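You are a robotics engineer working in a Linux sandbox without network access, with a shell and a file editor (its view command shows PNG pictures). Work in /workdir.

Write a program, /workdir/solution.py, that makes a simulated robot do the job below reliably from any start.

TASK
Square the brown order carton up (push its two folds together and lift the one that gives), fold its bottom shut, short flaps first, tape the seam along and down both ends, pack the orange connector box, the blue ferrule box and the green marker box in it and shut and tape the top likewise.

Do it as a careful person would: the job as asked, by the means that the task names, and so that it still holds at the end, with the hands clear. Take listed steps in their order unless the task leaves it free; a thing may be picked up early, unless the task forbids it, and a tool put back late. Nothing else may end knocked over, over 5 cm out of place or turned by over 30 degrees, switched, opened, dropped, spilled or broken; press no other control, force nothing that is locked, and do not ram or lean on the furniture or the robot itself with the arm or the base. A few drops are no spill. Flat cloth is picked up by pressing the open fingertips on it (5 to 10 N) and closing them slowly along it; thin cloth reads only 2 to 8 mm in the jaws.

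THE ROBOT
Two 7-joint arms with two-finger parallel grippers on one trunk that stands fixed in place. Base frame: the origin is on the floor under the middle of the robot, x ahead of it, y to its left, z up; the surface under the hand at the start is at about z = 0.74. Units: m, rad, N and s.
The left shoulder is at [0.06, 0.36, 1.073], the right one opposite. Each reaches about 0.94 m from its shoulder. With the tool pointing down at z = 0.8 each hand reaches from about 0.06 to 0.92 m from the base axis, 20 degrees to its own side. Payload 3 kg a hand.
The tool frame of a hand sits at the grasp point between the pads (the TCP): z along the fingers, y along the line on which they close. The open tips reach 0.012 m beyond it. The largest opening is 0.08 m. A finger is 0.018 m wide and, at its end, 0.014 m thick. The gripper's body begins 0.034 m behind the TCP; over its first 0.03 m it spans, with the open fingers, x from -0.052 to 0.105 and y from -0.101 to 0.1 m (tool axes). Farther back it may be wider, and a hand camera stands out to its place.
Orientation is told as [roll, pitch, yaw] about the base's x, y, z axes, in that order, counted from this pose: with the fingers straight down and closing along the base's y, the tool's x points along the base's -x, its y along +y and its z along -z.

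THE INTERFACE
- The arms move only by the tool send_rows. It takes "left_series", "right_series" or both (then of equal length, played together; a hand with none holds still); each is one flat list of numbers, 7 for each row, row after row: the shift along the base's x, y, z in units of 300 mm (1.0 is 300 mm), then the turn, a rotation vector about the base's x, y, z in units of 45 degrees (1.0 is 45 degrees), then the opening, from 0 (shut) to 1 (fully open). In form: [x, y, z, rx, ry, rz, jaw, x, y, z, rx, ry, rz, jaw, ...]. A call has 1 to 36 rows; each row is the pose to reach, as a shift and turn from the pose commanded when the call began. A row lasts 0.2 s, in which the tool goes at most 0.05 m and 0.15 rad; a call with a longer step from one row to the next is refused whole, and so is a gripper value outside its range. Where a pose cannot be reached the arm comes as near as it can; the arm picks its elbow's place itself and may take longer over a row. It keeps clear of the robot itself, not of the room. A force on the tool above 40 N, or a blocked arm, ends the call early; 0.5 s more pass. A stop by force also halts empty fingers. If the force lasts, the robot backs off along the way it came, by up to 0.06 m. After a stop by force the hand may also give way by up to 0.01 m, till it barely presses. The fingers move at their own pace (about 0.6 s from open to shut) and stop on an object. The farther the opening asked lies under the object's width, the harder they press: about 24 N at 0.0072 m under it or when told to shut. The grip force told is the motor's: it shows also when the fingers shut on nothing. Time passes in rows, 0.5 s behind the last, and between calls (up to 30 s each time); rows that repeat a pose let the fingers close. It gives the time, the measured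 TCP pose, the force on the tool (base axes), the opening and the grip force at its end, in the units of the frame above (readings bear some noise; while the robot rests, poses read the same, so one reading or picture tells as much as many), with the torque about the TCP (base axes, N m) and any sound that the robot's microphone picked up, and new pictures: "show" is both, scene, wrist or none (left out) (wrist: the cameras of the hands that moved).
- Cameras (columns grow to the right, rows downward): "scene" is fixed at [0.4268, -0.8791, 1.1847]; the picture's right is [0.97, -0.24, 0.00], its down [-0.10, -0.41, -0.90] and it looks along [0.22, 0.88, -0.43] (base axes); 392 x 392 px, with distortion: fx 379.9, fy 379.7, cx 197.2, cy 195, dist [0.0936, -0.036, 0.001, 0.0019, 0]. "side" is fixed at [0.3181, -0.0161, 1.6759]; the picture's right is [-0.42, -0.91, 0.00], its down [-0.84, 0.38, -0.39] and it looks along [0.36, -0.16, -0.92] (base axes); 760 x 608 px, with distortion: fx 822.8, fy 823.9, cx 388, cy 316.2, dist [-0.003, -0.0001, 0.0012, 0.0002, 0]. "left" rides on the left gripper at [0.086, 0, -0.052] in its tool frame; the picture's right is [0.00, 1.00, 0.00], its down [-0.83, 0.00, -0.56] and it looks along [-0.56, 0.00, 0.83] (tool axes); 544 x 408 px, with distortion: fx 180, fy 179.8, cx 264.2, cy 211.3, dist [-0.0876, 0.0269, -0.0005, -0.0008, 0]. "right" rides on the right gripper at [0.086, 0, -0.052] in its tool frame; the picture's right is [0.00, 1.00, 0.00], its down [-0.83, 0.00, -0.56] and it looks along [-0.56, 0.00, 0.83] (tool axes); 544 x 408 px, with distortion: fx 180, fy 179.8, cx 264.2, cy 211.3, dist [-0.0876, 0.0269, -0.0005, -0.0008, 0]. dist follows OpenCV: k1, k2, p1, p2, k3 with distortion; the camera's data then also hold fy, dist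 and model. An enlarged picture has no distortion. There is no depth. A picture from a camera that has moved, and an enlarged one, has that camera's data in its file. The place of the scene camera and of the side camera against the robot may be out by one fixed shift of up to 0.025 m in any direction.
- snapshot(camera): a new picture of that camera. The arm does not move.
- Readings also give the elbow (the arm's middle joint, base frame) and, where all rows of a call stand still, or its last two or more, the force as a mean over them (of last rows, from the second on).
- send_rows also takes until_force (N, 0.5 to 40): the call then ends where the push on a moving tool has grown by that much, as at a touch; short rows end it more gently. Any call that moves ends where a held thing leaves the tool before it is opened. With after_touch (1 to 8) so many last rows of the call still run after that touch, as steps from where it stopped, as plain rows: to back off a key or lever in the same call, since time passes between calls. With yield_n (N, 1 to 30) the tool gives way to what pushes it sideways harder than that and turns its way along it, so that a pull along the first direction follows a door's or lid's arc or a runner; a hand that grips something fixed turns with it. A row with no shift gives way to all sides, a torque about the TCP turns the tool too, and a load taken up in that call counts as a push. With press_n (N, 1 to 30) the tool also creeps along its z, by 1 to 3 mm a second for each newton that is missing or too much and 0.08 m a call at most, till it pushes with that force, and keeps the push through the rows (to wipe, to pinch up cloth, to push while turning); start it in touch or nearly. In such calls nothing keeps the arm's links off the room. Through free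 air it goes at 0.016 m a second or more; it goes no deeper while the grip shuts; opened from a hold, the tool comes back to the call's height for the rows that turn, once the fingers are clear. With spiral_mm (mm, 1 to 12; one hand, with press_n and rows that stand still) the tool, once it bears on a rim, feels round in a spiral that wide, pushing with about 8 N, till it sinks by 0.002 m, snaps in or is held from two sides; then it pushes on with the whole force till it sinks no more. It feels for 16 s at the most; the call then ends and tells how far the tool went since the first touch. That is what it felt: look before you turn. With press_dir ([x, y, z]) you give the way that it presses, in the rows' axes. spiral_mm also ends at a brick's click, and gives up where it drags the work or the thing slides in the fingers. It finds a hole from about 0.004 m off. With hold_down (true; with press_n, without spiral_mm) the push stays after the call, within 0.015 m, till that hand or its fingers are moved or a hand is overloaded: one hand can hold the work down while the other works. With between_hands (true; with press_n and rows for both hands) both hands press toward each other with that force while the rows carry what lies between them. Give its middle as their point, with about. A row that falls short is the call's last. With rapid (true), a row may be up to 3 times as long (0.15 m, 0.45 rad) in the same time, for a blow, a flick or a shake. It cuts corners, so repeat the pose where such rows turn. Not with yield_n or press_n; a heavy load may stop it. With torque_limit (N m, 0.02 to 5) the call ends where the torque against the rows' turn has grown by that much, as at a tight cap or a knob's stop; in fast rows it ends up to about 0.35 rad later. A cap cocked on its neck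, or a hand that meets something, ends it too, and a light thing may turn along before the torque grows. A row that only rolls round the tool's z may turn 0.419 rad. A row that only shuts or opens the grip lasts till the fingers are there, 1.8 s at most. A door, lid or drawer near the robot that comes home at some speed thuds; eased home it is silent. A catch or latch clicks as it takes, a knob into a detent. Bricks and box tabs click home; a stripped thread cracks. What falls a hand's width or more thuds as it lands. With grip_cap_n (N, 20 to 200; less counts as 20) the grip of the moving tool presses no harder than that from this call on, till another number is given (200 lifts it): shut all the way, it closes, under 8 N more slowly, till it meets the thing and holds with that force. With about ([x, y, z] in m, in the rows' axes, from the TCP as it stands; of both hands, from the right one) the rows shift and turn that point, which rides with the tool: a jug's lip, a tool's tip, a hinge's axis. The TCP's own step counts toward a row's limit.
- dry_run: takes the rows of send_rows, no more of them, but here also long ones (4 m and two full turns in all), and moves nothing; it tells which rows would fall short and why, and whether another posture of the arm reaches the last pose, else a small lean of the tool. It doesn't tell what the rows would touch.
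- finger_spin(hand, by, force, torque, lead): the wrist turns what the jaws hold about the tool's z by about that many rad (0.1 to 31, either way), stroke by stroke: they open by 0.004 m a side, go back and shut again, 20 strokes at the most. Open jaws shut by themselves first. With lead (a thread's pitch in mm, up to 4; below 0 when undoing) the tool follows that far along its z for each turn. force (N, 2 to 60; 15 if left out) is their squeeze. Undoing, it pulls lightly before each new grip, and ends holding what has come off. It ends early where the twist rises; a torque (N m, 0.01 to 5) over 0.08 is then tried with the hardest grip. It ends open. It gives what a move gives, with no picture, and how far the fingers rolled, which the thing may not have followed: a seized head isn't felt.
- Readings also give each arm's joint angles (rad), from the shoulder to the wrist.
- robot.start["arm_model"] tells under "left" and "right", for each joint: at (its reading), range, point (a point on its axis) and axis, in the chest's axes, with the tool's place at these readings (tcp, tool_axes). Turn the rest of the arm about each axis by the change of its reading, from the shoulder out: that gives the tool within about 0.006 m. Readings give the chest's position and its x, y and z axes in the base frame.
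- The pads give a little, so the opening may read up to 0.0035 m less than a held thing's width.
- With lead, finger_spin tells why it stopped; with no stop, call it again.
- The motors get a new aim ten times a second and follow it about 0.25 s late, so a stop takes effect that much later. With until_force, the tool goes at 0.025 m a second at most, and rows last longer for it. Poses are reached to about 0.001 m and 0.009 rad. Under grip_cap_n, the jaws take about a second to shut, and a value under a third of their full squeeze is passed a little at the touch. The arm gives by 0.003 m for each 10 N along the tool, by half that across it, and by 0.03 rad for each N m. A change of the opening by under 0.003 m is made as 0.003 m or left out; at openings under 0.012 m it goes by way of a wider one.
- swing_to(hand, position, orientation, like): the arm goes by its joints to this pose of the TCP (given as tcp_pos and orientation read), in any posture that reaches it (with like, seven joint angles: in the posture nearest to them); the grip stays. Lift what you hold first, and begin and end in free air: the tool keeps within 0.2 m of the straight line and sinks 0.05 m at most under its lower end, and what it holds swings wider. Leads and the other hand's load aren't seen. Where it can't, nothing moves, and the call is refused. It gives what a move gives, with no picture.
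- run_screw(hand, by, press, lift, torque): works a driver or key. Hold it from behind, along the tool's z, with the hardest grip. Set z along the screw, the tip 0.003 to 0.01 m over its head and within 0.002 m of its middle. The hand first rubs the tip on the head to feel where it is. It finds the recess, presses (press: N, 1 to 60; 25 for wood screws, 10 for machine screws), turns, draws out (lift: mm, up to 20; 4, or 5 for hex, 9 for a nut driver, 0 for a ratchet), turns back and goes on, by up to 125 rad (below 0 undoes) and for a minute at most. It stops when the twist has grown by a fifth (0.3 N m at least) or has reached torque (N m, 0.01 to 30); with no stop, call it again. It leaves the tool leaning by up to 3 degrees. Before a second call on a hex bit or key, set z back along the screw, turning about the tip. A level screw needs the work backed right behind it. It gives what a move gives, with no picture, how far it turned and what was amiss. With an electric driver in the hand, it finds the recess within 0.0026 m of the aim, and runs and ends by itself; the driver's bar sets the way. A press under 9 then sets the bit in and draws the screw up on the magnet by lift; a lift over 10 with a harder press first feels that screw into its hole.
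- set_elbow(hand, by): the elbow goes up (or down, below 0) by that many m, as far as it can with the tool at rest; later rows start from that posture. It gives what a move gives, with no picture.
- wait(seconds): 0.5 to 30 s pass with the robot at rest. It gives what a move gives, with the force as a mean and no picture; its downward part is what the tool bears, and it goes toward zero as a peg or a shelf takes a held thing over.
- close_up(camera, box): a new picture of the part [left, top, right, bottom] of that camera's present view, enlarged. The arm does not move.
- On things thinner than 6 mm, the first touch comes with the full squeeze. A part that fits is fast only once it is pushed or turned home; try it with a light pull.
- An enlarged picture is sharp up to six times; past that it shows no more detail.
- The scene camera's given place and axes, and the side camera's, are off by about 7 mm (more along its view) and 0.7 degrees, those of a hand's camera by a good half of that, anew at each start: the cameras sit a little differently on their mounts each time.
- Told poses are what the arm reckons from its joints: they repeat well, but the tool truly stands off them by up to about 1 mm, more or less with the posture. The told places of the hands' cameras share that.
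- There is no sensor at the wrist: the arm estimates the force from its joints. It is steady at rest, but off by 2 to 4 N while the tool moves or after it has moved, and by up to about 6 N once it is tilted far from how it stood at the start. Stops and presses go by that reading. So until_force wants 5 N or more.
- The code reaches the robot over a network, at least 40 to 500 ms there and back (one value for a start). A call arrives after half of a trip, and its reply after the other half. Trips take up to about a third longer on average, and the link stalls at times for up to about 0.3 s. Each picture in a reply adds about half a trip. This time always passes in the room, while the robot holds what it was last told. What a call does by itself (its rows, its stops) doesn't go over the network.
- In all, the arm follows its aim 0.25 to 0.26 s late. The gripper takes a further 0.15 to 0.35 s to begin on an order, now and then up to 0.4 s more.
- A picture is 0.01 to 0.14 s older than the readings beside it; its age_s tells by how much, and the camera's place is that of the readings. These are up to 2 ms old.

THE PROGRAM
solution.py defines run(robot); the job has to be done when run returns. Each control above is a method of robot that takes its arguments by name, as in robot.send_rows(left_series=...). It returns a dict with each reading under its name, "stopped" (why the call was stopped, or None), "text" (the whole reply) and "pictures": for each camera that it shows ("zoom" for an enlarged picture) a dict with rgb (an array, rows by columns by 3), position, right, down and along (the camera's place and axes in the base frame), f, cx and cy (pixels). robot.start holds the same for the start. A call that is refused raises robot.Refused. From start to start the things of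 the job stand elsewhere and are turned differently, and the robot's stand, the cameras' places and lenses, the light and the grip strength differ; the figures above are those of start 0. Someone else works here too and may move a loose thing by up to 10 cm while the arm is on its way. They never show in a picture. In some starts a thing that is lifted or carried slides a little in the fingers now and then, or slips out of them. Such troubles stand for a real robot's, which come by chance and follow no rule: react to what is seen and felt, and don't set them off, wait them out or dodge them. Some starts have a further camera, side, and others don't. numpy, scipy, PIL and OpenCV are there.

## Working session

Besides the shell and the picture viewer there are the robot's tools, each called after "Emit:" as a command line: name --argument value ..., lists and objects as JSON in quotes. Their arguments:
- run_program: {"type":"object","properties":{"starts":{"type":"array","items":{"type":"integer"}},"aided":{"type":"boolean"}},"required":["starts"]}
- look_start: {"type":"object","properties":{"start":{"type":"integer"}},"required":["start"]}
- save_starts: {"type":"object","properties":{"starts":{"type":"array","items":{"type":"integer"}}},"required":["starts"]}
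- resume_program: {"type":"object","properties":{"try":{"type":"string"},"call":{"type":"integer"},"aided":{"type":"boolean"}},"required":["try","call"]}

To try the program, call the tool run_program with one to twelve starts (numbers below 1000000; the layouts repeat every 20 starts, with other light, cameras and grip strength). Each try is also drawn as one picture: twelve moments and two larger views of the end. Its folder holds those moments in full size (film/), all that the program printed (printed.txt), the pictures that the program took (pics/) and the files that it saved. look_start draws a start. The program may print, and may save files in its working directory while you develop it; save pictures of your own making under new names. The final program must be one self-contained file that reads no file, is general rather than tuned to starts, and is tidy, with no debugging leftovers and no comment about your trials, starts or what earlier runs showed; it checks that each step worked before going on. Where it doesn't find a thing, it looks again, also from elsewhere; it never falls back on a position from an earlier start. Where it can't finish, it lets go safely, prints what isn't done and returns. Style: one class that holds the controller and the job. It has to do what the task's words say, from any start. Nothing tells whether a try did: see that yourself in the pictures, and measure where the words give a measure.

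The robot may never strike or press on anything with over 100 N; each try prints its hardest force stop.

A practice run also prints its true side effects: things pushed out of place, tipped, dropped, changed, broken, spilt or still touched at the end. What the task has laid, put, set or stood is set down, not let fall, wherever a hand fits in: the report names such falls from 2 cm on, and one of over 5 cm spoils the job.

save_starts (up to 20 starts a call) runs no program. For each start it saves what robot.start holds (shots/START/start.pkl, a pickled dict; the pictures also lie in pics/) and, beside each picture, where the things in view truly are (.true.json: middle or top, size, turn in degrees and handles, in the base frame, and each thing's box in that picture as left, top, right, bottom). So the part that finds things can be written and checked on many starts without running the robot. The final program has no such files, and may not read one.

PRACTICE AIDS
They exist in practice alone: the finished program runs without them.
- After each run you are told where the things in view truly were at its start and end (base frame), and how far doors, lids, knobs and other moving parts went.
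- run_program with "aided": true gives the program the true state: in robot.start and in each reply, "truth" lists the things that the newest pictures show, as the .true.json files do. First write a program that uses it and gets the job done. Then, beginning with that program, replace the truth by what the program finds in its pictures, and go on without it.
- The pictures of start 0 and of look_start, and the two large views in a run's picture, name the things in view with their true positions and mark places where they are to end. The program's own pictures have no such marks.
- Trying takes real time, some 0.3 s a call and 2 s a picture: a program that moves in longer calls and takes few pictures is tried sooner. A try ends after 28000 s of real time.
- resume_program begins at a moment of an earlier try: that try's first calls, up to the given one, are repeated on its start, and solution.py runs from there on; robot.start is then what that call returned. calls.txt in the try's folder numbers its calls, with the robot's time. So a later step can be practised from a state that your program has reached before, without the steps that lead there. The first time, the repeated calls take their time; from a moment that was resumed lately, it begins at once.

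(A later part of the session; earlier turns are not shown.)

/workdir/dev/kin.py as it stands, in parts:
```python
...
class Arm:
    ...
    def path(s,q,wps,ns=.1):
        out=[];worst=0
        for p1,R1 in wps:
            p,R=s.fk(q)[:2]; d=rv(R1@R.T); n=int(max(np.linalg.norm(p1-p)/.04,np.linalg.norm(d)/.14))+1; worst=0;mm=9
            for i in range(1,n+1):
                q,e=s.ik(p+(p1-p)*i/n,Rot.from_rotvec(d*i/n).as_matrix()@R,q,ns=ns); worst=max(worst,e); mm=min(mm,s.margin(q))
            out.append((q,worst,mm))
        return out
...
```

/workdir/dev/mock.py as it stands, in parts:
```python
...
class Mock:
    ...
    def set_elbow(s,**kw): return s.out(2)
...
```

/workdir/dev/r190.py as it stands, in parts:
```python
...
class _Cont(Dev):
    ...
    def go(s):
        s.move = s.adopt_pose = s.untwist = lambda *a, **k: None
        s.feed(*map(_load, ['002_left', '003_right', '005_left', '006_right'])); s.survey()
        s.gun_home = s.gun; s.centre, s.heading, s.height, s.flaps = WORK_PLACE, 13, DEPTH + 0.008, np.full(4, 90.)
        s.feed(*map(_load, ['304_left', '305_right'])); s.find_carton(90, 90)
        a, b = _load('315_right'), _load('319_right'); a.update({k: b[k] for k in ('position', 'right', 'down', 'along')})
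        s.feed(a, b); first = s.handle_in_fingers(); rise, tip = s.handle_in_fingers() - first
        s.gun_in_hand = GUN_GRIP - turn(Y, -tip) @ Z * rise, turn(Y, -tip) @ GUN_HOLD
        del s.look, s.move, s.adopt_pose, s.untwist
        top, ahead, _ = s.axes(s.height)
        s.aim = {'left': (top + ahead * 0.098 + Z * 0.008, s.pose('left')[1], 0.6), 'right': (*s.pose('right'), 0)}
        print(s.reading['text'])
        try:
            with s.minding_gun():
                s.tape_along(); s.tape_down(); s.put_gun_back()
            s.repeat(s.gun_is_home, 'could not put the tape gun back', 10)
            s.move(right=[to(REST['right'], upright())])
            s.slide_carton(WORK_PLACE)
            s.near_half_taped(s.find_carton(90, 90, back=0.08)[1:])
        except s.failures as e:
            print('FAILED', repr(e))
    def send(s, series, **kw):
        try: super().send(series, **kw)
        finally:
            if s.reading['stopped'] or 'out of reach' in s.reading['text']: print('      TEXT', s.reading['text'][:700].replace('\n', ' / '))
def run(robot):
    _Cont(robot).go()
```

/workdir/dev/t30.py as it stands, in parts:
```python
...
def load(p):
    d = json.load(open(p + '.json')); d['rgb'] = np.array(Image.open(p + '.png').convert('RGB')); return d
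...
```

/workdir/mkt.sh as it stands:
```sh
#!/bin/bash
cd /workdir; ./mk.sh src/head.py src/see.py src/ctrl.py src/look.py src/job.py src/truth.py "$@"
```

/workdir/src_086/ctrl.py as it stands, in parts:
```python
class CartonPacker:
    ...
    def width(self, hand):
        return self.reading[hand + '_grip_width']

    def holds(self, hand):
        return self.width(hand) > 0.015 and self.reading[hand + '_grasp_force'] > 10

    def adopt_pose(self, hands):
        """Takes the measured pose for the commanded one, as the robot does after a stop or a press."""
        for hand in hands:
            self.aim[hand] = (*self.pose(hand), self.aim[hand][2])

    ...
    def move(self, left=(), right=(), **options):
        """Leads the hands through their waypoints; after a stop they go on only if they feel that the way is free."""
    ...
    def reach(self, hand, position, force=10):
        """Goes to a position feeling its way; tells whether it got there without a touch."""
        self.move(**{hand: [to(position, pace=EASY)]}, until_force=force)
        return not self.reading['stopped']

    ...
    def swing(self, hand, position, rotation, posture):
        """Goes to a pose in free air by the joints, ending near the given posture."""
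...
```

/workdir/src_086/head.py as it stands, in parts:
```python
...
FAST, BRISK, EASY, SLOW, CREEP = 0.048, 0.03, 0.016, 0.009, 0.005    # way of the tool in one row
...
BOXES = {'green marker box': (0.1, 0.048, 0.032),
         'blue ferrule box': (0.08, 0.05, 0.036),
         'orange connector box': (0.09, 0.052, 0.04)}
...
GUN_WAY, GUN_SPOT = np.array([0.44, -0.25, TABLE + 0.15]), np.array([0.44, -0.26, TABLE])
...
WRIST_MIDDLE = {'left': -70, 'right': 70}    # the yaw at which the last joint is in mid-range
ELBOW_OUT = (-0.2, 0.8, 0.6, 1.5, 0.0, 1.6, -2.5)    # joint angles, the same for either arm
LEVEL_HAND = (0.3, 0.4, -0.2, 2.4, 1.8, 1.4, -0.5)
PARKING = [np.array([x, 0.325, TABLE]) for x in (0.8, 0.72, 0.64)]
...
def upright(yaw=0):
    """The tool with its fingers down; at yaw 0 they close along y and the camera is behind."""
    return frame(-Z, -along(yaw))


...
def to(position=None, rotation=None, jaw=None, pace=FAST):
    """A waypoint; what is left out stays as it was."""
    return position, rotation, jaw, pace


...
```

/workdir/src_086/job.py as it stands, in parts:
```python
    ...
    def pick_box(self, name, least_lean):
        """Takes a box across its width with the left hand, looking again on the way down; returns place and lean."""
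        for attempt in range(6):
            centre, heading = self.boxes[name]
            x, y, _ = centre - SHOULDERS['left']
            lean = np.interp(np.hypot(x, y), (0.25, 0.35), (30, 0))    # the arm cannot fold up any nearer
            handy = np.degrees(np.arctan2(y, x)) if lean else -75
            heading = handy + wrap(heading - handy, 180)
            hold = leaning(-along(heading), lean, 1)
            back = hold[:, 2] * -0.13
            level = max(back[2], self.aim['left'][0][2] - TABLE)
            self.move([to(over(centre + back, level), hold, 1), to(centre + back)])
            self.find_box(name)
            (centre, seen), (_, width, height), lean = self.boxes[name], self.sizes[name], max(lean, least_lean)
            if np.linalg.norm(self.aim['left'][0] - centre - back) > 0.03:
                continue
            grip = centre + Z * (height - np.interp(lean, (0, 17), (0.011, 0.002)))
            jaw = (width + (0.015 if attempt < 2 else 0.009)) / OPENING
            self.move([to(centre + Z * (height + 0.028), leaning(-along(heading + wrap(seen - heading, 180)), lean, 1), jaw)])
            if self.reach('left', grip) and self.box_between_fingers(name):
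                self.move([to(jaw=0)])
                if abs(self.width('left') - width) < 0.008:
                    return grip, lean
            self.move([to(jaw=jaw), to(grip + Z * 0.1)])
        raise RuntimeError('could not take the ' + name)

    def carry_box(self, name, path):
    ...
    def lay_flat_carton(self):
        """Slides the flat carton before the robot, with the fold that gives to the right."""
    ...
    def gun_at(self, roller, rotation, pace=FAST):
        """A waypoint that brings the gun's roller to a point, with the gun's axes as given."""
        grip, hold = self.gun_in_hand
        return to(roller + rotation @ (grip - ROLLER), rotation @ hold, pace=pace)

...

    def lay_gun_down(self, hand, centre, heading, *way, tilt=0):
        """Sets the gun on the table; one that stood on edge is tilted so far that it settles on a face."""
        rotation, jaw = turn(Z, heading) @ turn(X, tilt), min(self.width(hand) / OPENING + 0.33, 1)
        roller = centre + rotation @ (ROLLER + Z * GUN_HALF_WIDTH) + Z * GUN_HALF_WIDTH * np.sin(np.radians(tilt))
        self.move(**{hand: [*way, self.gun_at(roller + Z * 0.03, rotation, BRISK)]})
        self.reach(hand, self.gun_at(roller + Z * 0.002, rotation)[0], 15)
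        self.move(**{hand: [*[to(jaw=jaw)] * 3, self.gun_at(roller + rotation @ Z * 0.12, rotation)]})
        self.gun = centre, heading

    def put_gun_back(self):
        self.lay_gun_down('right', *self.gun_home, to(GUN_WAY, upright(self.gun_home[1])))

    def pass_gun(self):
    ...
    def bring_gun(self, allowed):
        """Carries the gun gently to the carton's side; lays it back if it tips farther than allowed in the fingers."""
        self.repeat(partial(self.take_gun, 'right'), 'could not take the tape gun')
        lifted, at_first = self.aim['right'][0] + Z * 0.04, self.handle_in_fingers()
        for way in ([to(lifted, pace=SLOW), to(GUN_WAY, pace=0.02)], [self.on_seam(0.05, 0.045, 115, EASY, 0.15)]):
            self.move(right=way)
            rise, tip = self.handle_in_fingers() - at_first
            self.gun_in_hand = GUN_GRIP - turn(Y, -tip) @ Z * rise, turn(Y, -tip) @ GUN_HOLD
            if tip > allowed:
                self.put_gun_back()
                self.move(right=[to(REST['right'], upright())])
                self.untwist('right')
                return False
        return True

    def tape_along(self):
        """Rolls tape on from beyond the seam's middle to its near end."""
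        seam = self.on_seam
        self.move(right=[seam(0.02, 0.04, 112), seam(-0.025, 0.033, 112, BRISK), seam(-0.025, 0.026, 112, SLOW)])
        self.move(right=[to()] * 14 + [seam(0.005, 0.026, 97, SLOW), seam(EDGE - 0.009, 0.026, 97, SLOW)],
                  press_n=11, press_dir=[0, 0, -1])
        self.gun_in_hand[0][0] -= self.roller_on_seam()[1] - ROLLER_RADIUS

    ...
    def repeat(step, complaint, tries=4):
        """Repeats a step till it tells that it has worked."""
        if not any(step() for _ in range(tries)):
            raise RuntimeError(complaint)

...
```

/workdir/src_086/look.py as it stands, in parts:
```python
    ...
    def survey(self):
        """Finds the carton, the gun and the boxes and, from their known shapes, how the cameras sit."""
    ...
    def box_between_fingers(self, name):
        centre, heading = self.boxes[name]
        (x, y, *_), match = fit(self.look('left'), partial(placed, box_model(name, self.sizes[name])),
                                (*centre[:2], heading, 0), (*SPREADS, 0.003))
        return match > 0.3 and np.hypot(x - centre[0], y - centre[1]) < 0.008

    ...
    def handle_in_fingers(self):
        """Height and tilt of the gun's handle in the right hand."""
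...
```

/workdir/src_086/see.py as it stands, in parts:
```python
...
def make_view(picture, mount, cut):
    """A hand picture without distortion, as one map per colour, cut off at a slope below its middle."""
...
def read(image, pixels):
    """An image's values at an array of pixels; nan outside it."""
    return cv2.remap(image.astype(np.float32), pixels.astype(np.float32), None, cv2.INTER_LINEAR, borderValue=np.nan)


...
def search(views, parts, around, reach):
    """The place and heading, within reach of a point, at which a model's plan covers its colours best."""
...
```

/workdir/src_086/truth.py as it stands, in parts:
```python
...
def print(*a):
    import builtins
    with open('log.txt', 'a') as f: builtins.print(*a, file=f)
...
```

```bash
cd /workdir; cat > dev/t32.py <<'E'
import pickle,glob,numpy as np,os,re
np.set_printoptions(precision=2,suppress=True,linewidth=200)
lim=np.array(pickle.load(open('shots/0/start.pkl','rb'))['arm_model']['right']['range'])
out=[]; oor={}
for d in sorted(glob.glob('runs/067*')+glob.glob('runs/071*')+glob.glob('runs/081*')):
    if not os.path.exists(d+'/rep/100.pkl'): continue
    L=[l for l in open(d+'/log.txt') if l.startswith('#')]
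    for l in L:
        if 'out of reach' in l: oor.setdefault(l.split()[2],[]).append((d[5:],l.split()[0],l[l.index('hand out of reach')-6:][:5],re.sub('.*can: ','',l.strip())[:90]))
    ld=lambda l:pickle.load(open(d+'/rep/%d.pkl'%int(l.split()[0][1:]),'rb'))[1]
    for k,l in enumerate(L):
        if 'tape_along' in l and 'tape_along' not in L[k-1]:
            r0=ld(L[k-1]); Q=[];E=[]; o=0
            for m in L[k:]:
                if not re.search('tape_along|tape_down',m): break
                r=ld(m); Q.append(r['right_joint angles']); E.append(r['right_elbow'][2]); o+='out of reach' in m
            Q=np.array(Q); out.append((r0['right_elbow'][2],d[5:],np.array(r0['right_joint angles']),Q[:,5].min(),np.minimum(Q-lim[:,0],lim[:,1]-Q).min(0),min(E),o))
out.sort(key=lambda o:o[0])
for o in out[:14]+out[14::6]+out[-4:]: print('%.3f'%o[0],o[1],o[2],'q6min %.2f'%o[3],o[4],'emin %.2f'%o[5],o[6])
print(len(out))
for k,v in oor.items():
    print(k,len(v))
    for x in v[:4]: print('   ',*x)
E
python dev/t32.py
```

```text
1.169 071_start150 [ 1.9  -1.32 -1.36  2.54  0.46  0.52  0.96] q6min -0.35 [ 0.38 -0.02  0.95  0.05  2.17  0.23  1.06] emin 0.99 0
1.170 081_start150 [ 1.9  -1.28 -1.49  2.61  0.67  0.45  0.64] q6min -0.57 [ 0.2  -0.02  0.55  0.17  1.23  0.01 -0.01] emin 0.96 2
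1.192 081_start150 [ 1.93 -1.2  -1.52  2.52  0.68  0.59  0.64] q6min -0.57 [ 0.21 -0.02  0.53  0.18  1.08  0.   -0.01] emin 0.97 4
1.215 081_start136 [ 1.91 -1.13 -1.49  2.55  0.84  0.6   0.52] q6min -0.45 [ 0.33 -0.02  0.54  0.16  1.63  0.12  0.64] emin 0.96 0
1.219 081_start150 [ 1.84 -1.17 -1.28  2.59  0.81  0.52  0.73] q6min -0.53 [ 0.39 -0.01  0.86  0.06  1.77  0.05  1.05] emin 0.99 0
1.221 081_start142 [ 1.9  -1.1  -1.49  2.56  0.88  0.61  0.5 ] q6min 0.28 [0.33 0.48 0.9  0.34 0.96 0.86 1.58] emin 1.15 0
1.231 071_start149 [ 1.9  -1.07 -1.49  2.55  0.9   0.64  0.49] q6min 0.26 [0.35 0.42 0.91 0.34 0.99 0.83 1.59] emin 1.14 0
1.231 071_start136 [ 1.82 -1.12 -1.28  2.57  0.84  0.56  0.7 ] q6min -0.45 [ 0.39 -0.02  0.86  0.07  1.71  0.12  1.04] emin 0.98 0
1.233 071_start136 [ 1.91 -1.06 -1.5   2.53  0.9   0.66  0.49] q6min 0.24 [0.33 0.4  0.93 0.35 1.02 0.82 1.59] emin 1.14 0
1.237 081_start136 [ 1.83 -1.1  -1.29  2.55  0.88  0.59  0.67] q6min -0.46 [ 0.38 -0.02  0.85  0.07  1.65  0.12  1.03] emin 0.98 0
1.238 081_start140 [ 1.9  -1.04 -1.49  2.54  0.94  0.67  0.46] q6min 0.29 [0.33 0.44 0.91 0.35 0.99 0.87 1.62] emin 1.14 0
1.239 067_start130 [ 1.85 -1.08 -1.33  2.5   0.84  0.65  0.7 ] q6min -0.31 [ 0.37 -0.02  0.89  0.07  1.73  0.27  1.1 ] emin 0.98 0
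1.239 071_start140 [ 1.91 -1.04 -1.5   2.53  0.93  0.67  0.47] q6min 0.30 [0.32 0.47 0.91 0.35 0.97 0.88 1.63] emin 1.15 0
1.242 071_start138 [ 1.92 -1.02 -1.51  2.52  0.94  0.69  0.46] q6min 0.21 [0.32 0.36 0.94 0.36 1.05 0.79 1.61] emin 1.12 0
1.257 081_start140 [ 1.79 -1.03 -1.27  2.55  0.97  0.65  0.62] q6min 0.36 [0.4  0.67 1.17 0.25 0.8  0.94 1.51] emin 1.24 0
1.287 081_start142 [ 1.73 -0.92 -1.22  2.57  1.11  0.71  0.54] q6min 0.46 [0.34 0.77 1.15 0.21 0.7  1.04 1.59] emin 1.28 0
1.309 067_start132 [ 1.72 -0.82 -1.23  2.54  1.18  0.8   0.51] q6min 0.60 [0.31 0.87 1.13 0.21 0.72 1.17 1.57] emin 1.30 0
1.331 067_start125 [ 1.67 -0.71 -1.21  2.52  1.26  0.89  0.46] q6min 0.73 [0.35 0.96 1.14 0.21 0.54 1.31 1.57] emin 1.32 0
1.347 081_start137 [ 1.69 -0.61 -1.28  2.44  1.24  1.04  0.48] q6min 0.75 [0.31 1.03 1.07 0.18 0.62 1.32 1.44] emin 1.34 0
1.369 071_start151 [ 1.6  -0.45 -1.23  2.44  1.34  1.18  0.44] q6min 0.88 [0.25 1.11 0.96 0.19 0.7  1.45 1.49] emin 1.34 0
1.376 071_start149 [ 1.54 -0.4  -1.2   2.43  1.37  1.24  0.44] q6min 1.03 [1.15 1.29 1.71 0.18 0.75 1.49 1.44] emin 1.35 0
1.383 067_start130 [ 2.13 -0.13 -1.86  2.44  1.51  1.46  0.24] q6min 0.83 [0.1  0.93 0.74 0.31 0.97 1.4  1.68] emin 1.26 0
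1.385 071_start138 [ 0.83  0.05 -0.59  2.43  1.58  1.61  0.23] q6min 1.41 [1.82 1.32 2.4  0.25 0.74 1.51 1.59] emin 1.33 0
1.386 071_start149 [ 0.95  0.04 -0.71  2.44  1.58  1.59  0.23] q6min 1.39 [1.64 1.35 2.27 0.23 0.7  1.48 1.59] emin 1.34 0
1.387 067_start130 [ 0.57  0.02 -0.31  2.45  1.6   1.57  0.23] q6min 1.37 [2.1  1.36 2.68 0.26 0.75 1.52 1.61] emin 1.34 0
1.388 067_start113 [ 1.39  0.02 -1.13  2.48  1.61  1.56  0.22] q6min 1.41 [1.27 1.25 1.95 0.23 0.61 1.38 1.58] emin 1.33 0
1.388 067_start131 [ 2.28  0.29 -2.1   2.44  1.71  1.79  0.42] q6min 0.90 [0.23 1.12 0.92 0.18 0.71 1.47 1.48] emin 1.35 0
1.390 071_start142 [ 2.33  0.2  -2.02  2.58  1.81  1.61  0.23] q6min 0.56 [0.01 0.73 0.76 0.3  0.61 1.14 1.81] emin 1.25 0
1.391 067_start126 [ 1.25 -0.24 -0.95  2.44  1.47  1.39  0.41] q6min 1.14 [1.45 1.43 2.   0.18 0.73 1.63 1.46] emin 1.36 0
1.393 067_start130 [ 1.07 -0.3  -0.73  2.52  1.54  1.32  0.39] q6min 1.16 [1.66 1.41 2.27 0.17 0.6  1.71 1.5 ] emin 1.37 0
1.397 067_start113 [ 0.78 -0.22 -0.47  2.49  1.57  1.43  0.39] q6min 1.22 [1.92 1.46 2.53 0.16 0.64 1.63 1.48] emin 1.37 0
1.397 067_start113 [ 0.78 -0.22 -0.47  2.49  1.57  1.43  0.39] q6min 1.22 [1.92 1.46 2.53 0.16 0.64 1.63 1.48] emin 1.37 0
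1.397 071_start143 [ 0.82 -0.24 -0.52  2.51  1.56  1.41  0.39] q6min 1.19 [1.88 1.43 2.45 0.15 0.61 1.67 1.48] emin 1.37 0
1.398 067_start126 [ 0.74 -0.23 -0.45  2.51  1.57  1.43  0.39] q6min 1.22 [1.95 1.44 2.54 0.16 0.62 1.64 1.48] emin 1.37 0
1.398 067_start133 [ 0.76 -0.22 -0.46  2.5   1.57  1.44  0.39] q6min 1.23 [1.93 1.47 2.53 0.17 0.64 1.61 1.49] emin 1.37 0
114
retreat<let_go 1
    067_start131 #158 right row 28 (row 28: the arm would meet the other arm; short by 0.03 m and 0.0 rad)
tape_down<tape_near_half 6
    081_start150 #297 right row 2 (row 2: joint 7 at its end (1 is at the shoulder); short by 0.009 m and 0.052 rad)
    081_start150 #298 right row 1 (row 1: joint 6, 7 at its end (1 is at the shoulder); short by 0.007 m and 0.052 rad
    081_start150 #343 right row 4 (row 4: joint 6, 7 at its end (1 is at the shoulder); short by 0.007 m and 0.035 rad
    081_start150 #344 right row 1 (row 1: joint 6, 7 at its end (1 is at the shoulder); short by 0.005 m and 0.035 rad
```

```bash
cd /workdir; python - <<'E'
import re
p='src/job.py'; s=open(p).read()
old='''            if self.reach('left', grip) and self.box_between_fingers(name):
                self.move([to(jaw=0)])
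                if abs(self.width('left') - width) < 0.008:
                    return grip, lean
            self.move([to(jaw=jaw), to(grip + Z * 0.1)])
        raise RuntimeError('could not take the ' + name)
'''
new='''            free = self.reach('left', grip)
            if free and self.box_between_fingers(name):
                self.move([to(jaw=0)])
                if abs(self.width('left') - width) < 0.008:
                    return grip, lean
            self.move([to(jaw=jaw), to(grip + Z * 0.1)])
            if not free and attempt in (2, 4):
                self.drag_box(name)
        raise RuntimeError('could not take the ' + name)

    def drag_box(self, name):
        """Makes room for the fingers: their shut tips press on a box and drag it away from its nearest neighbour."""
        centre, heading = self.boxes[name]
        away = min((centre - place for other, (place, _) in self.boxes.items() if other != name), key=np.linalg.norm)
        away, top = away * 0.03 / np.linalg.norm(away), centre + Z * (self.sizes[name][2] + 0.018)
        self.move([to(jaw=0), to(top + Z * 0.02), to(top, pace=SLOW)])
        self.move([to()] * 8 + [to(top + away, pace=CREEP)], press_n=8, press_dir=[0, 0, -1])
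        self.move([to(top + away + Z * 0.07)])
        self.boxes[name] = centre + away, heading
'''
assert old in s; s=s.replace(old,new)
s=s.replace('''        for attempt in range(6):
            centre, heading = self.boxes[name]''','''        for attempt in range(7):
            centre, heading = self.boxes[name]''')
old='''    def lay_gun_down(self, hand, centre, heading, *way, tilt=0):'''
s=s.replace(old,'''    def lay_gun_down(self, hand, centre, heading, tilt=0):''')
s=s.replace('''[*way, self.gun_at(roller + Z * 0.03, rotation, BRISK)]''','''[self.gun_at(roller + Z * 0.03, rotation, BRISK)]''')
old='''        self.lay_gun_down('right', *self.gun_home, to(GUN_WAY, upright(self.gun_home[1])))
'''
new='''        rotation = upright(self.gun_home[1])
        self.move(right=[to(GUN_WAY, rotation)])
        if np.linalg.norm(self.aim['right'][0] - GUN_WAY) > 0.02:    # a joint has come to its end
            self.swing('right', GUN_WAY, rotation, ELBOW_UP)
        self.lay_gun_down('right', *self.gun_home)
'''
assert old in s; s=s.replace(old,new)
old='''            self.move(right=way)
            rise, tip'''
new='''            self.move(right=way)
            self.raise_elbow('right')
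            rise, tip'''
assert old in s; s=s.replace(old,new)
open(p,'w').write(s)
p='src/ctrl.py'; s=open(p).read()
s=s.rstrip('\n')+'''

    def raise_elbow(self, hand):
        """Lifts a low elbow, which would lead the wrist to its ends, while the hand rests with its load."""
        lack = ELBOW_HEIGHT - self.reading[hand + '_elbow'][2]
        if lack > 0.03:
            self.reading = self.robot.set_elbow(hand=hand, by=lack)
            if not self.holds(hand):
                raise InterruptedError('the load left the %s hand' % hand)
'''
open(p,'w').write(s)
p='src/head.py'; s=open(p).read()
old='''ELBOW_OUT = (-0.2, 0.8, 0.6, 1.5, 0.0, 1.6, -2.5)    # joint angles, the same for either arm
'''
new='''ELBOW_HEIGHT = 1.37
ELBOW_UP = (0.3, 0.0, 0.0, 2.7, 0.0, 0.5, 0.0)    # joint angles, the same for either arm
ELBOW_OUT = (-0.2, 0.8, 0.6, 1.5, 0.0, 1.6, -2.5)
'''
assert old in s; s=s.replace(old,new); open(p,'w').write(s)
E
grep -n "lay_gun_down" src/*.py
python - <<'E'
import pickle,glob,numpy as np,os,re
E=[]
for d in sorted(glob.glob('/workdir/runs/067*')+glob.glob('/workdir/runs/071*')+glob.glob('/workdir/runs/081*')):
    if not os.path.exists(d+'/rep/100.pkl'): continue
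    for l in open(d+'/log.txt'):
        if l.startswith('#') and l.split()[2].startswith('bring_gun'):
            r=pickle.load(open(d+'/rep/%d.pkl'%int(l.split()[0][1:]),'rb'))[1]
            if abs(r['right_tcp_pos'][1]+.25)<.01: E.append(r['right_elbow'][2])
print(len(E),np.percentile(E,[0,5,50,95,100]))
E
cat > dev/r189.py <<'E'

import json
from PIL import Image
def _load(n):
    p = '/workdir/runs/089_start189/pics/' + n
    d = json.load(open(p + '.json')); d['rgb'] = np.array(Image.open(p + '.png').convert('RGB')); return d
class _Cont(Dev):
    def go(s):
        s.move = s.adopt_pose = s.untwist = lambda *a, **k: None
        it = iter(map(_load, ['002_left', '003_right', '005_left', '006_right']))
        s.look = lambda *h, cut=.22: [make_view(next(it), s.mounts[k], cut) for k in h]
        s.survey()
        del s.look, s.move, s.adopt_pose, s.untwist
        names = sorted(BOXES, key=lambda name: np.linalg.norm(s.boxes[name][0] - PARKING[1]))
        s.boxes[names[0]] = PARKING[0], -90
        try:
            for name in names[1:]: s.repeat(partial(s.park_box, name), 'x')
            s.lay_flat_carton()
        except s.failures as e:
            print('FAILED', repr(e))
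def run(robot):
    _Cont(robot).go()
E
./mkt.sh dev/r189.py
```

```text
src/job.py:366:    def lay_gun_down(self, hand, centre, heading, tilt=0):
src/job.py:380:        self.lay_gun_down('right', *self.gun_home)
src/job.py:423:                    self.lay_gun_down(hand, *home)
src/job.py:425:                    self.lay_gun_down(hand, GUN_SPOT, 0, tilt=50 if hand == 'right' and 'edge' in self.gun_lie else 0)
src/truth.py:117:    def lay_gun_down(s, *a, tilt=0):
src/truth.py:118:        super().lay_gun_down(*a, tilt=tilt)
117 [1.3691 1.381  1.393  1.395  1.3962]
```

Emit:
resume_program --try "089_start189" --call 20

```text
start 189: the program ran to its end; ended at 31 s after 0 calls; force stops 0; side effects: none; picture: runs/091_start189/film.png
truly, at the start (base frame, m): brown order carton middle [0.442, -0.21, 0.742], turned -63.0 degrees; orange connector box middle [0.319, 0.002, 0.76], turned 57.0 degrees; brown order carton inside top [0.402, -0.23, 0.823], turned -63.0 degrees; blue ferrule box middle [0.42, -0.011, 0.758], turned 67.0 degrees; green marker box middle [0.567, 0.02, 0.756], turned 128.0 degrees; brown order carton back bottom flap middle [0.433, -0.394, 0.751], turned to 0.0 degrees (shut 90.0, open 0.0); brown order carton back wall middle [0.514, -0.352, 0.751], turned to 178.0 degrees (shut 90.0, open 0.0); brown order carton right bottom flap middle [0.45, -0.419, 0.745], turned to -0.0 degrees (shut 90.0, open 0.0); blue tape gun middle [0.439, -0.593, 0.769], turned 17.0 degrees; brown order carton back top flap middle [0.596, -0.311, 0.751], turned to 0.0 degrees (shut 90.0, open 0.0); brown order carton front bottom flap middle [0.36, -0.251, 0.742], turned to 0.0 degrees (shut 90.0, open 0.0); brown order carton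 left bottom flap middle [0.35, -0.223, 0.748], turned to 0.0 degrees (shut 90.0, open 0.0); brown order carton left wall middle [0.428, -0.183, 0.748], turned to 2.0 degrees (shut 90.0, open 0.0); brown order carton left top flap middle [0.506, -0.143, 0.748], turned to 0.0 degrees (shut 90.0, open 0.0); brown order carton front top flap middle [0.523, -0.168, 0.742], turned to 0.0 degrees (shut 90.0, open 0.0); carton leaflet middle [0.777, -0.247, 0.873], turned -83.0 degrees
truly, at the end (base frame, m): brown order carton middle [0.442, -0.21, 0.742], turned -63.0 degrees; orange connector box middle [0.319, 0.002, 0.76], turned 57.0 degrees; brown order carton inside top [0.402, -0.23, 0.823], turned -63.0 degrees; blue ferrule box middle [0.358, -0.058, 0.758], turned 68.0 degrees; green marker box middle [0.8, 0.327, 0.756], turned 90.0 degrees; brown order carton left top flap middle [0.506, -0.143, 0.748], turned to 0.0 degrees (shut 90.0, open 0.0); brown order carton left wall middle [0.428, -0.183, 0.748], turned to 2.0 degrees (shut 90.0, open 0.0); brown order carton front top flap middle [0.523, -0.168, 0.742], turned to 0.0 degrees (shut 90.0, open 0.0); brown order carton left bottom flap middle [0.35, -0.223, 0.748], turned to 0.0 degrees (shut 90.0, open 0.0); brown order carton front bottom flap middle [0.36, -0.251, 0.742], turned to 0.0 degrees (shut 90.0, open 0.0); brown order carton back wall middle [0.514, -0.352, 0.751], turned to 178.0 degrees (shut 90.0, open 0.0); brown order carton back bottom flap middle [0.433, -0.394, 0.751], turned to 0.0 degrees (shut 90.0, open 0.0); brown order carton right bottom flap middle [0.45, -0.419, 0.745], turned to -0.0 degrees (shut 90.0, open 0.0); brown order carton back top flap middle [0.596, -0.311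, 0.751], turned to 0.0 degrees (shut 90.0, open 0.0); blue tape gun middle [0.439, -0.593, 0.769], turned 17.0 degrees; carton leaflet middle [0.777, -0.247, 0.873], turned -83.0 degrees
truly, parts that move: brown order carton back bottom flap turns from 90 (shut) to 0 (open) degrees: 0 at the start, 0 to 0 on the way, 0 at the end; brown order carton back wall turns from 90 (shut) to 0 (open) degrees: 178 at the start, 178 to 178 on the way, 178 at the end; brown order carton right bottom flap turns from 90 (shut) to 0 (open) degrees: -0 at the start, -0 to -0 on the way, -0 at the end; brown order carton back top flap turns from 90 (shut) to 0 (open) degrees: 0 at the start, 0 to 0 on the way, 0 at the end; brown order carton front bottom flap turns from 90 (shut) to 0 (open) degrees: 0 at the start, 0 to 0 on the way, 0 at the end; brown order carton left bottom flap turns from 90 (shut) to 0 (open) degrees: 0 at the start, 0 to 0 on the way, 0 at the end; brown order carton left wall turns from 90 (shut) to 0 (open) degrees: 2 at the start, 2 to 2 on the way, 2 at the end; brown order carton left top flap turns from 90 (shut) to 0 (open) degrees: 0 at the start, 0 to 0 on the way, 0 at the end
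```

```bash
cd /workdir; cat runs/091_start189/log.txt | cut -c1-300; ls runs/089_start189/pics | grep png | tr '\n' ' '
```

```text
Traceback lution.py", line 1259, in survey
    t = time.process_time(); super().survey()
                             ~~~~~~~~~~~~~~^^
  File "solution.py", line 523, in survey
    views += self.look(*HANDS)
             ~~~~~~~~~^^^^^^^^
  File "solution.py", line 1338, in <lambda>
    s.look = lambda *h, cut=.22: [make_view(next(it), s.mounts[k], cut) for k in h]
                                            ~~~~^^^^
  File "solution.py", line 1333, in _load
    d = json.load(open(p + '.json')); d['rgb'] = np.array(Image.open(p + '.png').convert('RGB')); return d
                  ~~~~^^^^^^^^^^^^^
FileNotFoundError: [Errno 2] No such file or directory: '/workdir/runs/089_start189/pics/005_left.json'

000_left.png 000_right.png 000_scene.png 000_side.png 002_left.png 003_right.png 006_left.png 007_right.png 009_left.png 013_left.png 018_left.png 022_left.png 026_left.png 028_left.png 034_left.png 040_left.png 046_left.png 
```

```bash
cd /workdir; sed -i "s/'005_left', '006_right'/'006_left', '007_right'/" dev/r189.py; ./mkt.sh dev/r189.py
```

```text
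(no output)
```

Emit:
resume_program --try "089_start189" --call 20

```text
start 189: the program ran to its end; ended at 93 s after 38 calls; force stops 0; side effects: none; picture: runs/092_start189/film.png
truly, at the start (base frame, m): brown order carton middle [0.442, -0.21, 0.742], turned -63.0 degrees; orange connector box middle [0.319, 0.002, 0.76], turned 57.0 degrees; brown order carton inside top [0.402, -0.23, 0.823], turned -63.0 degrees; blue ferrule box middle [0.42, -0.011, 0.758], turned 67.0 degrees; green marker box middle [0.567, 0.02, 0.756], turned 128.0 degrees; brown order carton back bottom flap middle [0.433, -0.394, 0.751], turned to 0.0 degrees (shut 90.0, open 0.0); brown order carton back wall middle [0.514, -0.352, 0.751], turned to 178.0 degrees (shut 90.0, open 0.0); brown order carton right bottom flap middle [0.45, -0.419, 0.745], turned to -0.0 degrees (shut 90.0, open 0.0); blue tape gun middle [0.439, -0.593, 0.769], turned 17.0 degrees; brown order carton back top flap middle [0.596, -0.311, 0.751], turned to 0.0 degrees (shut 90.0, open 0.0); brown order carton front bottom flap middle [0.36, -0.251, 0.742], turned to 0.0 degrees (shut 90.0, open 0.0); brown order carton left bottom flap middle [0.35, -0.223, 0.748], turned to 0.0 degrees (shut 90.0, open 0.0); brown order carton left wall middle [0.428, -0.183, 0.748], turned to 2.0 degrees (shut 90.0, open 0.0); brown order carton left top flap middle [0.506, -0.143, 0.748], turned to 0.0 degrees (shut 90.0, open 0.0); brown order carton front top flap middle [0.523, -0.168, 0.742], turned to 0.0 degrees (shut 90.0, open 0.0); carton leaflet middle [0.777, -0.247, 0.873], turned -83.0 degrees
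truly, at the end (base frame, m): brown order carton middle [0.469, 0.096, 0.742], turned -90.0 degrees; orange connector box middle [0.641, 0.327, 0.76], turned 90.0 degrees; brown order carton inside top [0.425, 0.096, 0.823], turned -90.0 degrees; blue ferrule box middle [0.721, 0.326, 0.758], turned 90.0 degrees; green marker box middle [0.8, 0.327, 0.756], turned 90.0 degrees; brown order carton left wall middle [0.47, 0.126, 0.748], turned to 2.0 degrees (shut 90.0, open 0.0); brown order carton right wall middle [0.469, -0.094, 0.745], turned to 2.0 degrees (shut 90.0, open 0.0); brown order carton back wall middle [0.469, -0.064, 0.751], turned to 178.0 degrees (shut 90.0, open 0.0); brown order carton left top flap middle [0.557, 0.126, 0.748], turned to 0.0 degrees (shut 90.0, open 0.0); brown order carton left bottom flap middle [0.382, 0.126, 0.748], turned to 0.0 degrees (shut 90.0, open 0.0); brown order carton right top flap middle [0.557, -0.094, 0.745], turned to 0.0 degrees (shut 90.0, open 0.0); brown order carton right bottom flap middle [0.382, -0.094, 0.745], turned to 0.0 degrees (shut 90.0, open 0.0); brown order carton back top flap middle [0.561, -0.064, 0.751], turned to 0.0 degrees (shut 90.0, open 0.0); brown order carton back bottom flap middle [0.378, -0.064, 0.751], turned to 0.0 degrees (shut 90.0, open 0.0); brown order carton front top flap middle [0.561, 0.096, 0.742], turned to 0.0 degrees (shut 90.0, open 0.0); brown order carton front bottom flap middle [0.378, 0.096, 0.742], turned to 0.0 degrees (shut 90.0, open 0.0)
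truly, parts that move: brown order carton back bottom flap turns from 90 (shut) to 0 (open) degrees: 0 at the start, 0 to 0 on the way, 0 at the end; brown order carton back wall turns from 90 (shut) to 0 (open) degrees: 178 at the start, 178 to 178 on the way, 178 at the end; brown order carton right bottom flap turns from 90 (shut) to 0 (open) degrees: -0 at the start, -0 to -0 on the way, 0 at the end; brown order carton back top flap turns from 90 (shut) to 0 (open) degrees: 0 at the start, 0 to 0 on the way, 0 at the end; brown order carton front bottom flap turns from 90 (shut) to 0 (open) degrees: 0 at the start, 0 to 0 on the way, 0 at the end; brown order carton left bottom flap turns from 90 (shut) to 0 (open) degrees: 0 at the start, 0 to 0 on the way, 0 at the end; brown order carton left wall turns from 90 (shut) to 0 (open) degrees: 2 at the start, 2 to 2 on the way, 2 at the end; brown order carton left top flap turns from 90 (shut) to 0 (open) degrees: 0 at the start, 0 to 0 on the way, 0 at the end
```

```bash
cd /workdir; cat runs/092_start189/log.txt | cut -c1-260
```

```text
    V0 survey cpu0.7 flat [ 0.478 -0.28 ] -63 gun [ 0.44  -0.588] 17 [0.567 0.02 ] 127 [ 0.421 -0.009] 66 [0.318 0.002] 56 [-1. -3. -2. -4.  3. -3.] [ 2.  2.  2.  4. -3. -0.]
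#1 t33 pick_box<park_box |l p[ 0.42 -0.01  0.87] 
    V1 blue ferrule box [ 0.358 -0.059] 67 
#3 t34 pick_box<park_box |l p[ 0.357 -0.059  0.87 ] 
    V2 blue ferrule box [ 0.36  -0.059] 68 
#5 t36 pick_box<park_box |l p[ 0.36  -0.06   0.804] 
#6 t38 pick_box<park_box |l p[ 0.36  -0.06   0.791] e[ 0.6 -0.5 26.2] stopped in row 2 (left hand): the force on the tool changed by as much as was asked; the commanded pose now li
#7 t39 pick_box<park_box |l p[ 0.359 -0.059  0.865] e[-1.2  0.7 -0.1] 
#8 t40 pick_box<park_box |l p[ 0.36  -0.059  0.871] 
    V3 blue ferrule box [ 0.36  -0.059] 67 
#10 t41 pick_box<park_box |l p[ 0.359 -0.059  0.805] 
#11 t43 pick_box<park_box |l p[ 0.359 -0.059  0.792] e[-0.4 -0.  26.8] stopped in row 2 (left hand): the force on the tool changed by as much as was asked; the commanded pose now li
#12 t44 pick_box<park_box |l p[ 0.36  -0.059  0.865] 
#13 t47 drag_box<pick_box |l p[ 0.36  -0.059  0.794] w0.0 g32 M[0.1 0.4 0. ] 
#14 t50 drag_box<pick_box |l p[ 0.376 -0.083  0.787] e[-0.1  0.5 -6.8] F[-2.  6.  9.] w0.0 g32 M[-0.1  0.4  0. ] 
#15 t52 drag_box<pick_box |l p[ 0.377 -0.085  0.86 ] e[ 0.3 -0.8 -3.8] w0.0 g31 M[-0.1  0.1 -0.2] 
#16 t53 pick_box<park_box |l p[ 0.377 -0.084  0.867] e[ 0.3 -0.1 -3.2] 
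    V4 blue ferrule box [ 0.376 -0.083] 67 
#18 t54 pick_box<park_box |l p[ 0.375 -0.083  0.8  ] e[-0.8  0.2 -3.7] 
#19 t57 pick_box<park_box |l p[ 0.376 -0.083  0.761] e[-0.2 -0.4 -3.9] 
    V5 between True [ 0.376 -0.083] 67
#21 t59 pick_box<park_box |l p[ 0.375 -0.083  0.761] e[-0.3 -0.4 -3.6] w48.6 g41 M[-0.1  0.2 -0. ] 
#22 t64 carry_box<park_box |l p[0.72  0.325 0.852] e[-0.3  0.1 -4.1] 
#23 t67 pick_box<park_box |l p[0.318 0.002 0.867] e[-0.7  0.1 -2.9] 
    V6 orange connector box [ 0.32  -0.001] 56 
#25 t69 pick_box<park_box |l p[ 0.32  -0.002  0.804] e[-0.1 -0.7 -3.5] 
#26 t71 pick_box<park_box |l p[ 0.32  -0.001  0.766] e[ 0.3 -0.1 -3.2] 
    V7 between True [ 0.32  -0.001] 56
#28 t73 pick_box<park_box |l p[ 0.32  -0.001  0.766] e[ 0.1  0.  -3.2] w50.9 g41 M[-0.2  0.4  0.1] 
#29 t78 carry_box<park_box |l p[0.64  0.324 0.856] e[ 0.5 -0.5 -3.5] 
#30 t80 find_flat_carton<find_flat_carton |l p[ 0.478 -0.11   0.966] e[-0.2 -0.5 -3.5] |r p[ 0.478 -0.449  0.97 ] 
    V8 flat [ 0.486 -0.29 ] -63.8 [ 0.486 -0.29 ] -64
#35 t91 lay_flat_carton<go |l p[0.506 0.176 0.812] w0.0 g32 M[-0.3  0.4 -0.1] |r p[ 0.434 -0.135  0.813] w0.0 g29 M[ 0.2  0.2 -0.2] 
#36 t93 find_flat_carton<find_flat_carton |l p[0.47 0.19 0.97] |r p[ 0.471 -0.15   0.971] 
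    V9 flat [0.471 0.017] -90.4 [0.471 0.017] -90
```

```bash
cd /workdir; python - <<'E'
p='src/job.py'; s=open(p).read()
old='''        self.move([to(top + away + Z * 0.07)])
'''
s=s.replace(old,old+'''        self.adopt_pose(['left'])
''')
open(p,'w').write(s)
p='dev/r190.py'; s=open(p).read()
s=s.replace("                s.tape_along();","                if RAISE: s.raise_elbow('right'); print(s.reading['text'].replace('\\n', ' / ')[380:]); s.handle_in_fingers()\n                s.tape_along();")
s=s.replace("import json\n","import json\nRAISE = 1\n")
s=s.replace("""            if s.reading['stopped'] or 'out of reach' in s.reading['text']: print('      TEXT', s.reading['text'][:700].replace('\\n', ' / '))""","""            if 'right' in series: print('      q', np.round(s.reading['right_joint angles'], 2))""")
open(p,'w').write(s)
E
./mkt.sh dev/r190.py
```

```text
(no output)
```

Emit:
resume_program --try "089_start190" --call 273

```text
start 190: the program ran to its end; ended at 725 s after 22 calls; force stops 0; side effects: none; picture: runs/093_start190/film.png
truly, at the start (base frame, m): brown order carton middle [0.425, -0.161, 0.742], turned 8.0 degrees; orange connector box middle [0.448, 0.199, 0.76], turned 109.0 degrees; brown order carton inside top [0.431, -0.205, 0.823], turned 8.0 degrees; blue ferrule box middle [0.418, 0.071, 0.758], turned -64.0 degrees; green marker box middle [0.62, 0.143, 0.756], turned -21.0 degrees; brown order carton left bottom flap middle [0.407, -0.252, 0.748], turned to 0.0 degrees (shut 90.0, open 0.0); brown order carton front bottom flap middle [0.437, -0.251, 0.742], turned to 0.0 degrees (shut 90.0, open 0.0); brown order carton left wall middle [0.395, -0.165, 0.748], turned to 2.0 degrees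 (shut 90.0, open 0.0); brown order carton back top flap middle [0.571, -0.049, 0.751], turned to 0.0 degrees (shut 90.0, open 0.0); brown order carton right top flap middle [0.601, -0.048, 0.745], turned to -0.0 degrees (shut 90.0, open 0.0); brown order carton back bottom flap middle [0.596, -0.23, 0.751], turned to 0.0 degrees (shut 90.0, open 0.0); brown order carton back wall middle [0.583, -0.139, 0.751], turned to 178.0 degrees (shut 90.0, open 0.0); brown order carton left top flap middle [0.383, -0.078, 0.748], turned to 0.0 degrees (shut 90.0, open 0.0); brown order carton front top flap middle [0.412, -0.07, 0.742], turned to 0.0 degrees (shut 90.0, open 0.0); blue tape gun middle [0.417, -0.598, 0.769], turned 2.0 degrees; carton leaflet middle [0.857, -0.126, 0.873], turned -85.0 degrees
truly, at the end (base frame, m): brown order carton middle [0.482, 0.2, 0.792], turned 14.0 degrees; brown order carton left top flap middle [0.436, 0.105, 0.839], turned to 89.8 degrees (shut 90.0, open 0.0); brown order carton front top flap middle [0.492, 0.16, 0.843], turned to 90.1 degrees (shut 90.0, open 0.0); brown order carton back top flap middle [0.518, 0.082, 0.843], turned to 90.1 degrees (shut 90.0, open 0.0); brown order carton left wall middle [0.396, 0.094, 0.792], turned to 87.6 degrees (shut 90.0, open 0.0); brown order carton back wall middle [0.528, 0.043, 0.792], turned to 92.4 degrees (shut 90.0, open 0.0); brown order carton right top flap middle [0.574, 0.137, 0.839], turned to 89.8 degrees (shut 90.0, open 0.0); brown order carton front bottom flap middle [0.492, 0.16, 0.742], turned to 90.0 degrees (shut 90.0, open 0.0); brown order carton right wall middle [0.614, 0.148, 0.792], turned to 87.6 degrees (shut 90.0, open 0.0)
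truly, parts that move: brown order carton left bottom flap turns from 90 (shut) to 0 (open) degrees: 0 at the start, 0 to 0 on the way, 0 at the end; brown order carton front bottom flap turns from 90 (shut) to 0 (open) degrees: 0 at the start, 0 to 90 on the way, 90 at the end; brown order carton left wall turns from 90 (shut) to 0 (open) degrees: 2 at the start, 2 to 87.6 on the way, 87.6 at the end; brown order carton back top flap turns from 90 (shut) to 0 (open) degrees: 0 at the start, 0 to 90.2 on the way, 90.1 at the end; brown order carton right top flap turns from 90 (shut) to 0 (open) degrees: -0 at the start, -0 to 89.9 on the way, 89.8 at the end; brown order carton back bottom flap turns from 90 (shut) to 0 (open) degrees: 0 at the start, 0 to 0 on the way, 0 at the end; brown order carton back wall turns from 90 (shut) to 0 (open) degrees: 178 at the start, 92.4 to 178 on the way, 92.4 at the end; brown order carton left top flap turns from 90 (shut) to 0 (open) degrees: 0 at the start, 0 to 89.9 on the way, 89.8 at the end
```

```bash
cd /workdir; cat runs/093_start190/log.txt | cut -c1-500
```

```text
    V0 survey cpu0.6 flat [ 0.505 -0.15 ] 7 gun [ 0.418 -0.596] 2 [0.622 0.146] 160 [0.42  0.073] 116 [0.447 0.199] 110 [-4.  1. -0.  3.  4.  5.] [1. 1. 1. 2. 1. 2.]
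    V0 carton [0.501 0.121] 14.3 d[1. 1.] 1.3 [ 2. 90. 90. 90. 89.] cpu0.1
       flaps [90. 90. 90. 89.] 
    V0 handle 9.6 mm 2.5 deg
    V0 handle 10.9 mm 1.2 deg
taken
ation: [1.568, 1.129, 0.245] / right_contact_force: [-1.4, -2.5, -2.9] / right_moment: [-0.07, 0.17, -0.29] / right_grip_width: 0.022 / right_grasp_force: 43.0 / right_joint angles: [1.943, -0.384, -1.621, 2.443, 1.379, 1.227, 0.255] / right_elbow: [0.181, -0.4441, 1.364] / chest position: [-0.0003, 0.0, 1.0731] / chest axes: [[1.0, 0.0, 0.0002], [0.0, 1.0, -0.0001], [-0.0002, 0.0001, 1.0]]
    V1 handle 10.4 mm 1.2 deg
#3 t673 tape_along<go |r p[0.49  0.122 1.05 ] w22.0 g43 M[-0.3  0.2 -0.4] 
      q [ 2.7  -0.72 -1.97  2.05  1.4   0.88  0.31]
#4 t680 tape_along<go |r p[0.409 0.102 1.038] e[ -0.4   1.2 -15.5] F[-2. -3.  8.] w22.0 g43 M[-0.3  0.1 -0.5] heard: rip, rip, rip 
      q [ 2.52 -0.66 -1.79  2.31  1.56  0.84  0.39]
#5 t687 tape_down<go |l p[0.64  0.157 0.859] |r p[0.256 0.061 0.977] e[ 0.1 -0.8 -2.1] w22.0 g43 M[-0.1  0.2 -0.2] 
      q [ 2.39 -0.59 -1.66  2.7   1.85  0.91 -0.81]
#6 t691 tape_down<go |l p[0.628 0.154 0.827] |r p[0.218 0.052 0.92 ] e[-0.3 -0.7 -1.8] w22.0 g43 M[-0.2  0.2 -0.5] 
      q [ 2.62 -0.64 -1.91  2.73  1.89  0.96 -1.36]
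#7 t692 tape_down<go |r p[0.217 0.052 0.913] w22.0 g43 M[-0.2  0.1 -0.4] 
      q [ 2.65 -0.67 -1.96  2.72  1.88  0.96 -1.4 ]
#8 t698 tape_down<go |r p[0.226 0.055 0.876] e[ 8.8  3.  -0.6] F[-12.  -5.  -1.] w22.0 g43 M[-0.5  0.9 -0.3] heard: rip, rip, rip 
      q [ 2.76 -0.8  -2.11  2.64  1.81  0.93 -1.44]
#9 t700 tape_down<go |r p[0.298 0.072 0.958] e[ 1.8  0.4 -0.4] F[-7. -5. -3.] w22.0 g43 M[-0.4  0.8 -0.2] heard: snap 
      q [ 2.5  -0.74 -1.81  2.57  1.73  0.8  -0.53]
#10 t703 tape_down<go |l p[0.641 0.157 0.95 ] |r p[ 0.412 -0.074  1.036] e[3.8 0.4 0.1] w22.0 g43 M[-0.1  0.1 -0.4] 
      q [ 1.83 -0.65 -1.57  2.57  1.18  1.04  0.13]
#11 t706 put_gun_back<go |r p[ 0.44 -0.25  0.89] w22.0 g43 M[-0.4  0.2 -0. ] 
      q [ 1.12 -0.14 -0.88  2.73 -0.21  0.51  0.39]
#12 t709 lay_gun_down<put_gun_back |r p[ 0.384 -0.615  0.795] w22.0 g43 M[-0.2  0.2 -0.1] 
      q [ 0.26  0.39 -0.77  2.6   0.78  0.38 -1.26]
#13 t711 lay_gun_down<put_gun_back |r p[ 0.384 -0.614  0.77 ] e[ 0.2 -0.1  1.9] w22.0 g43 M[-0.2 -0.4 -0. ] 
      q [ 0.14  0.46 -0.62  2.57  0.94  0.32 -1.39]
#14 t713 lay_gun_down<put_gun_back |r p[ 0.384 -0.615  0.885] 
      q [ 0.64 -0.14 -1.35  2.67 -0.28  0.54 -0.5 ]
#15 t714 over_gun<gun_is_home |r p[ 0.382 -0.615  0.937] 
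      q [ 0.38 -0.37 -1.1   2.65 -0.49  0.74 -0.35]
    V2 gun side right face [ 0.42  -0.593] 2 [ 0.42  -0.593] 2
#17 t718 go<<module> |r p[ 0.45  -0.279  1.08 ] 
      q [ 0.62 -0.5  -0.38  2.52 -0.2   1.1   0.36]
#18 t722 overlook<find_carton |l p[0.372 0.291 1.018] |r p[ 0.371 -0.048  1.018] 
      q [ 0.8  -0.31  0.02  2.59 -0.17  0.75  0.93]
    V3 carton [0.506 0.122] 13.9 d[5. 1.] -0.3 [ 3. 90. 90. 90. 90.] cpu0.1
       flaps [90. 90. 90. 90.] 
    V3 taped True
```

```bash
cd /workdir; sed -i 's/^RAISE = 1/RAISE = 0/' dev/r190.py; ./mkt.sh dev/r190.py
```

```text
(no output)
```

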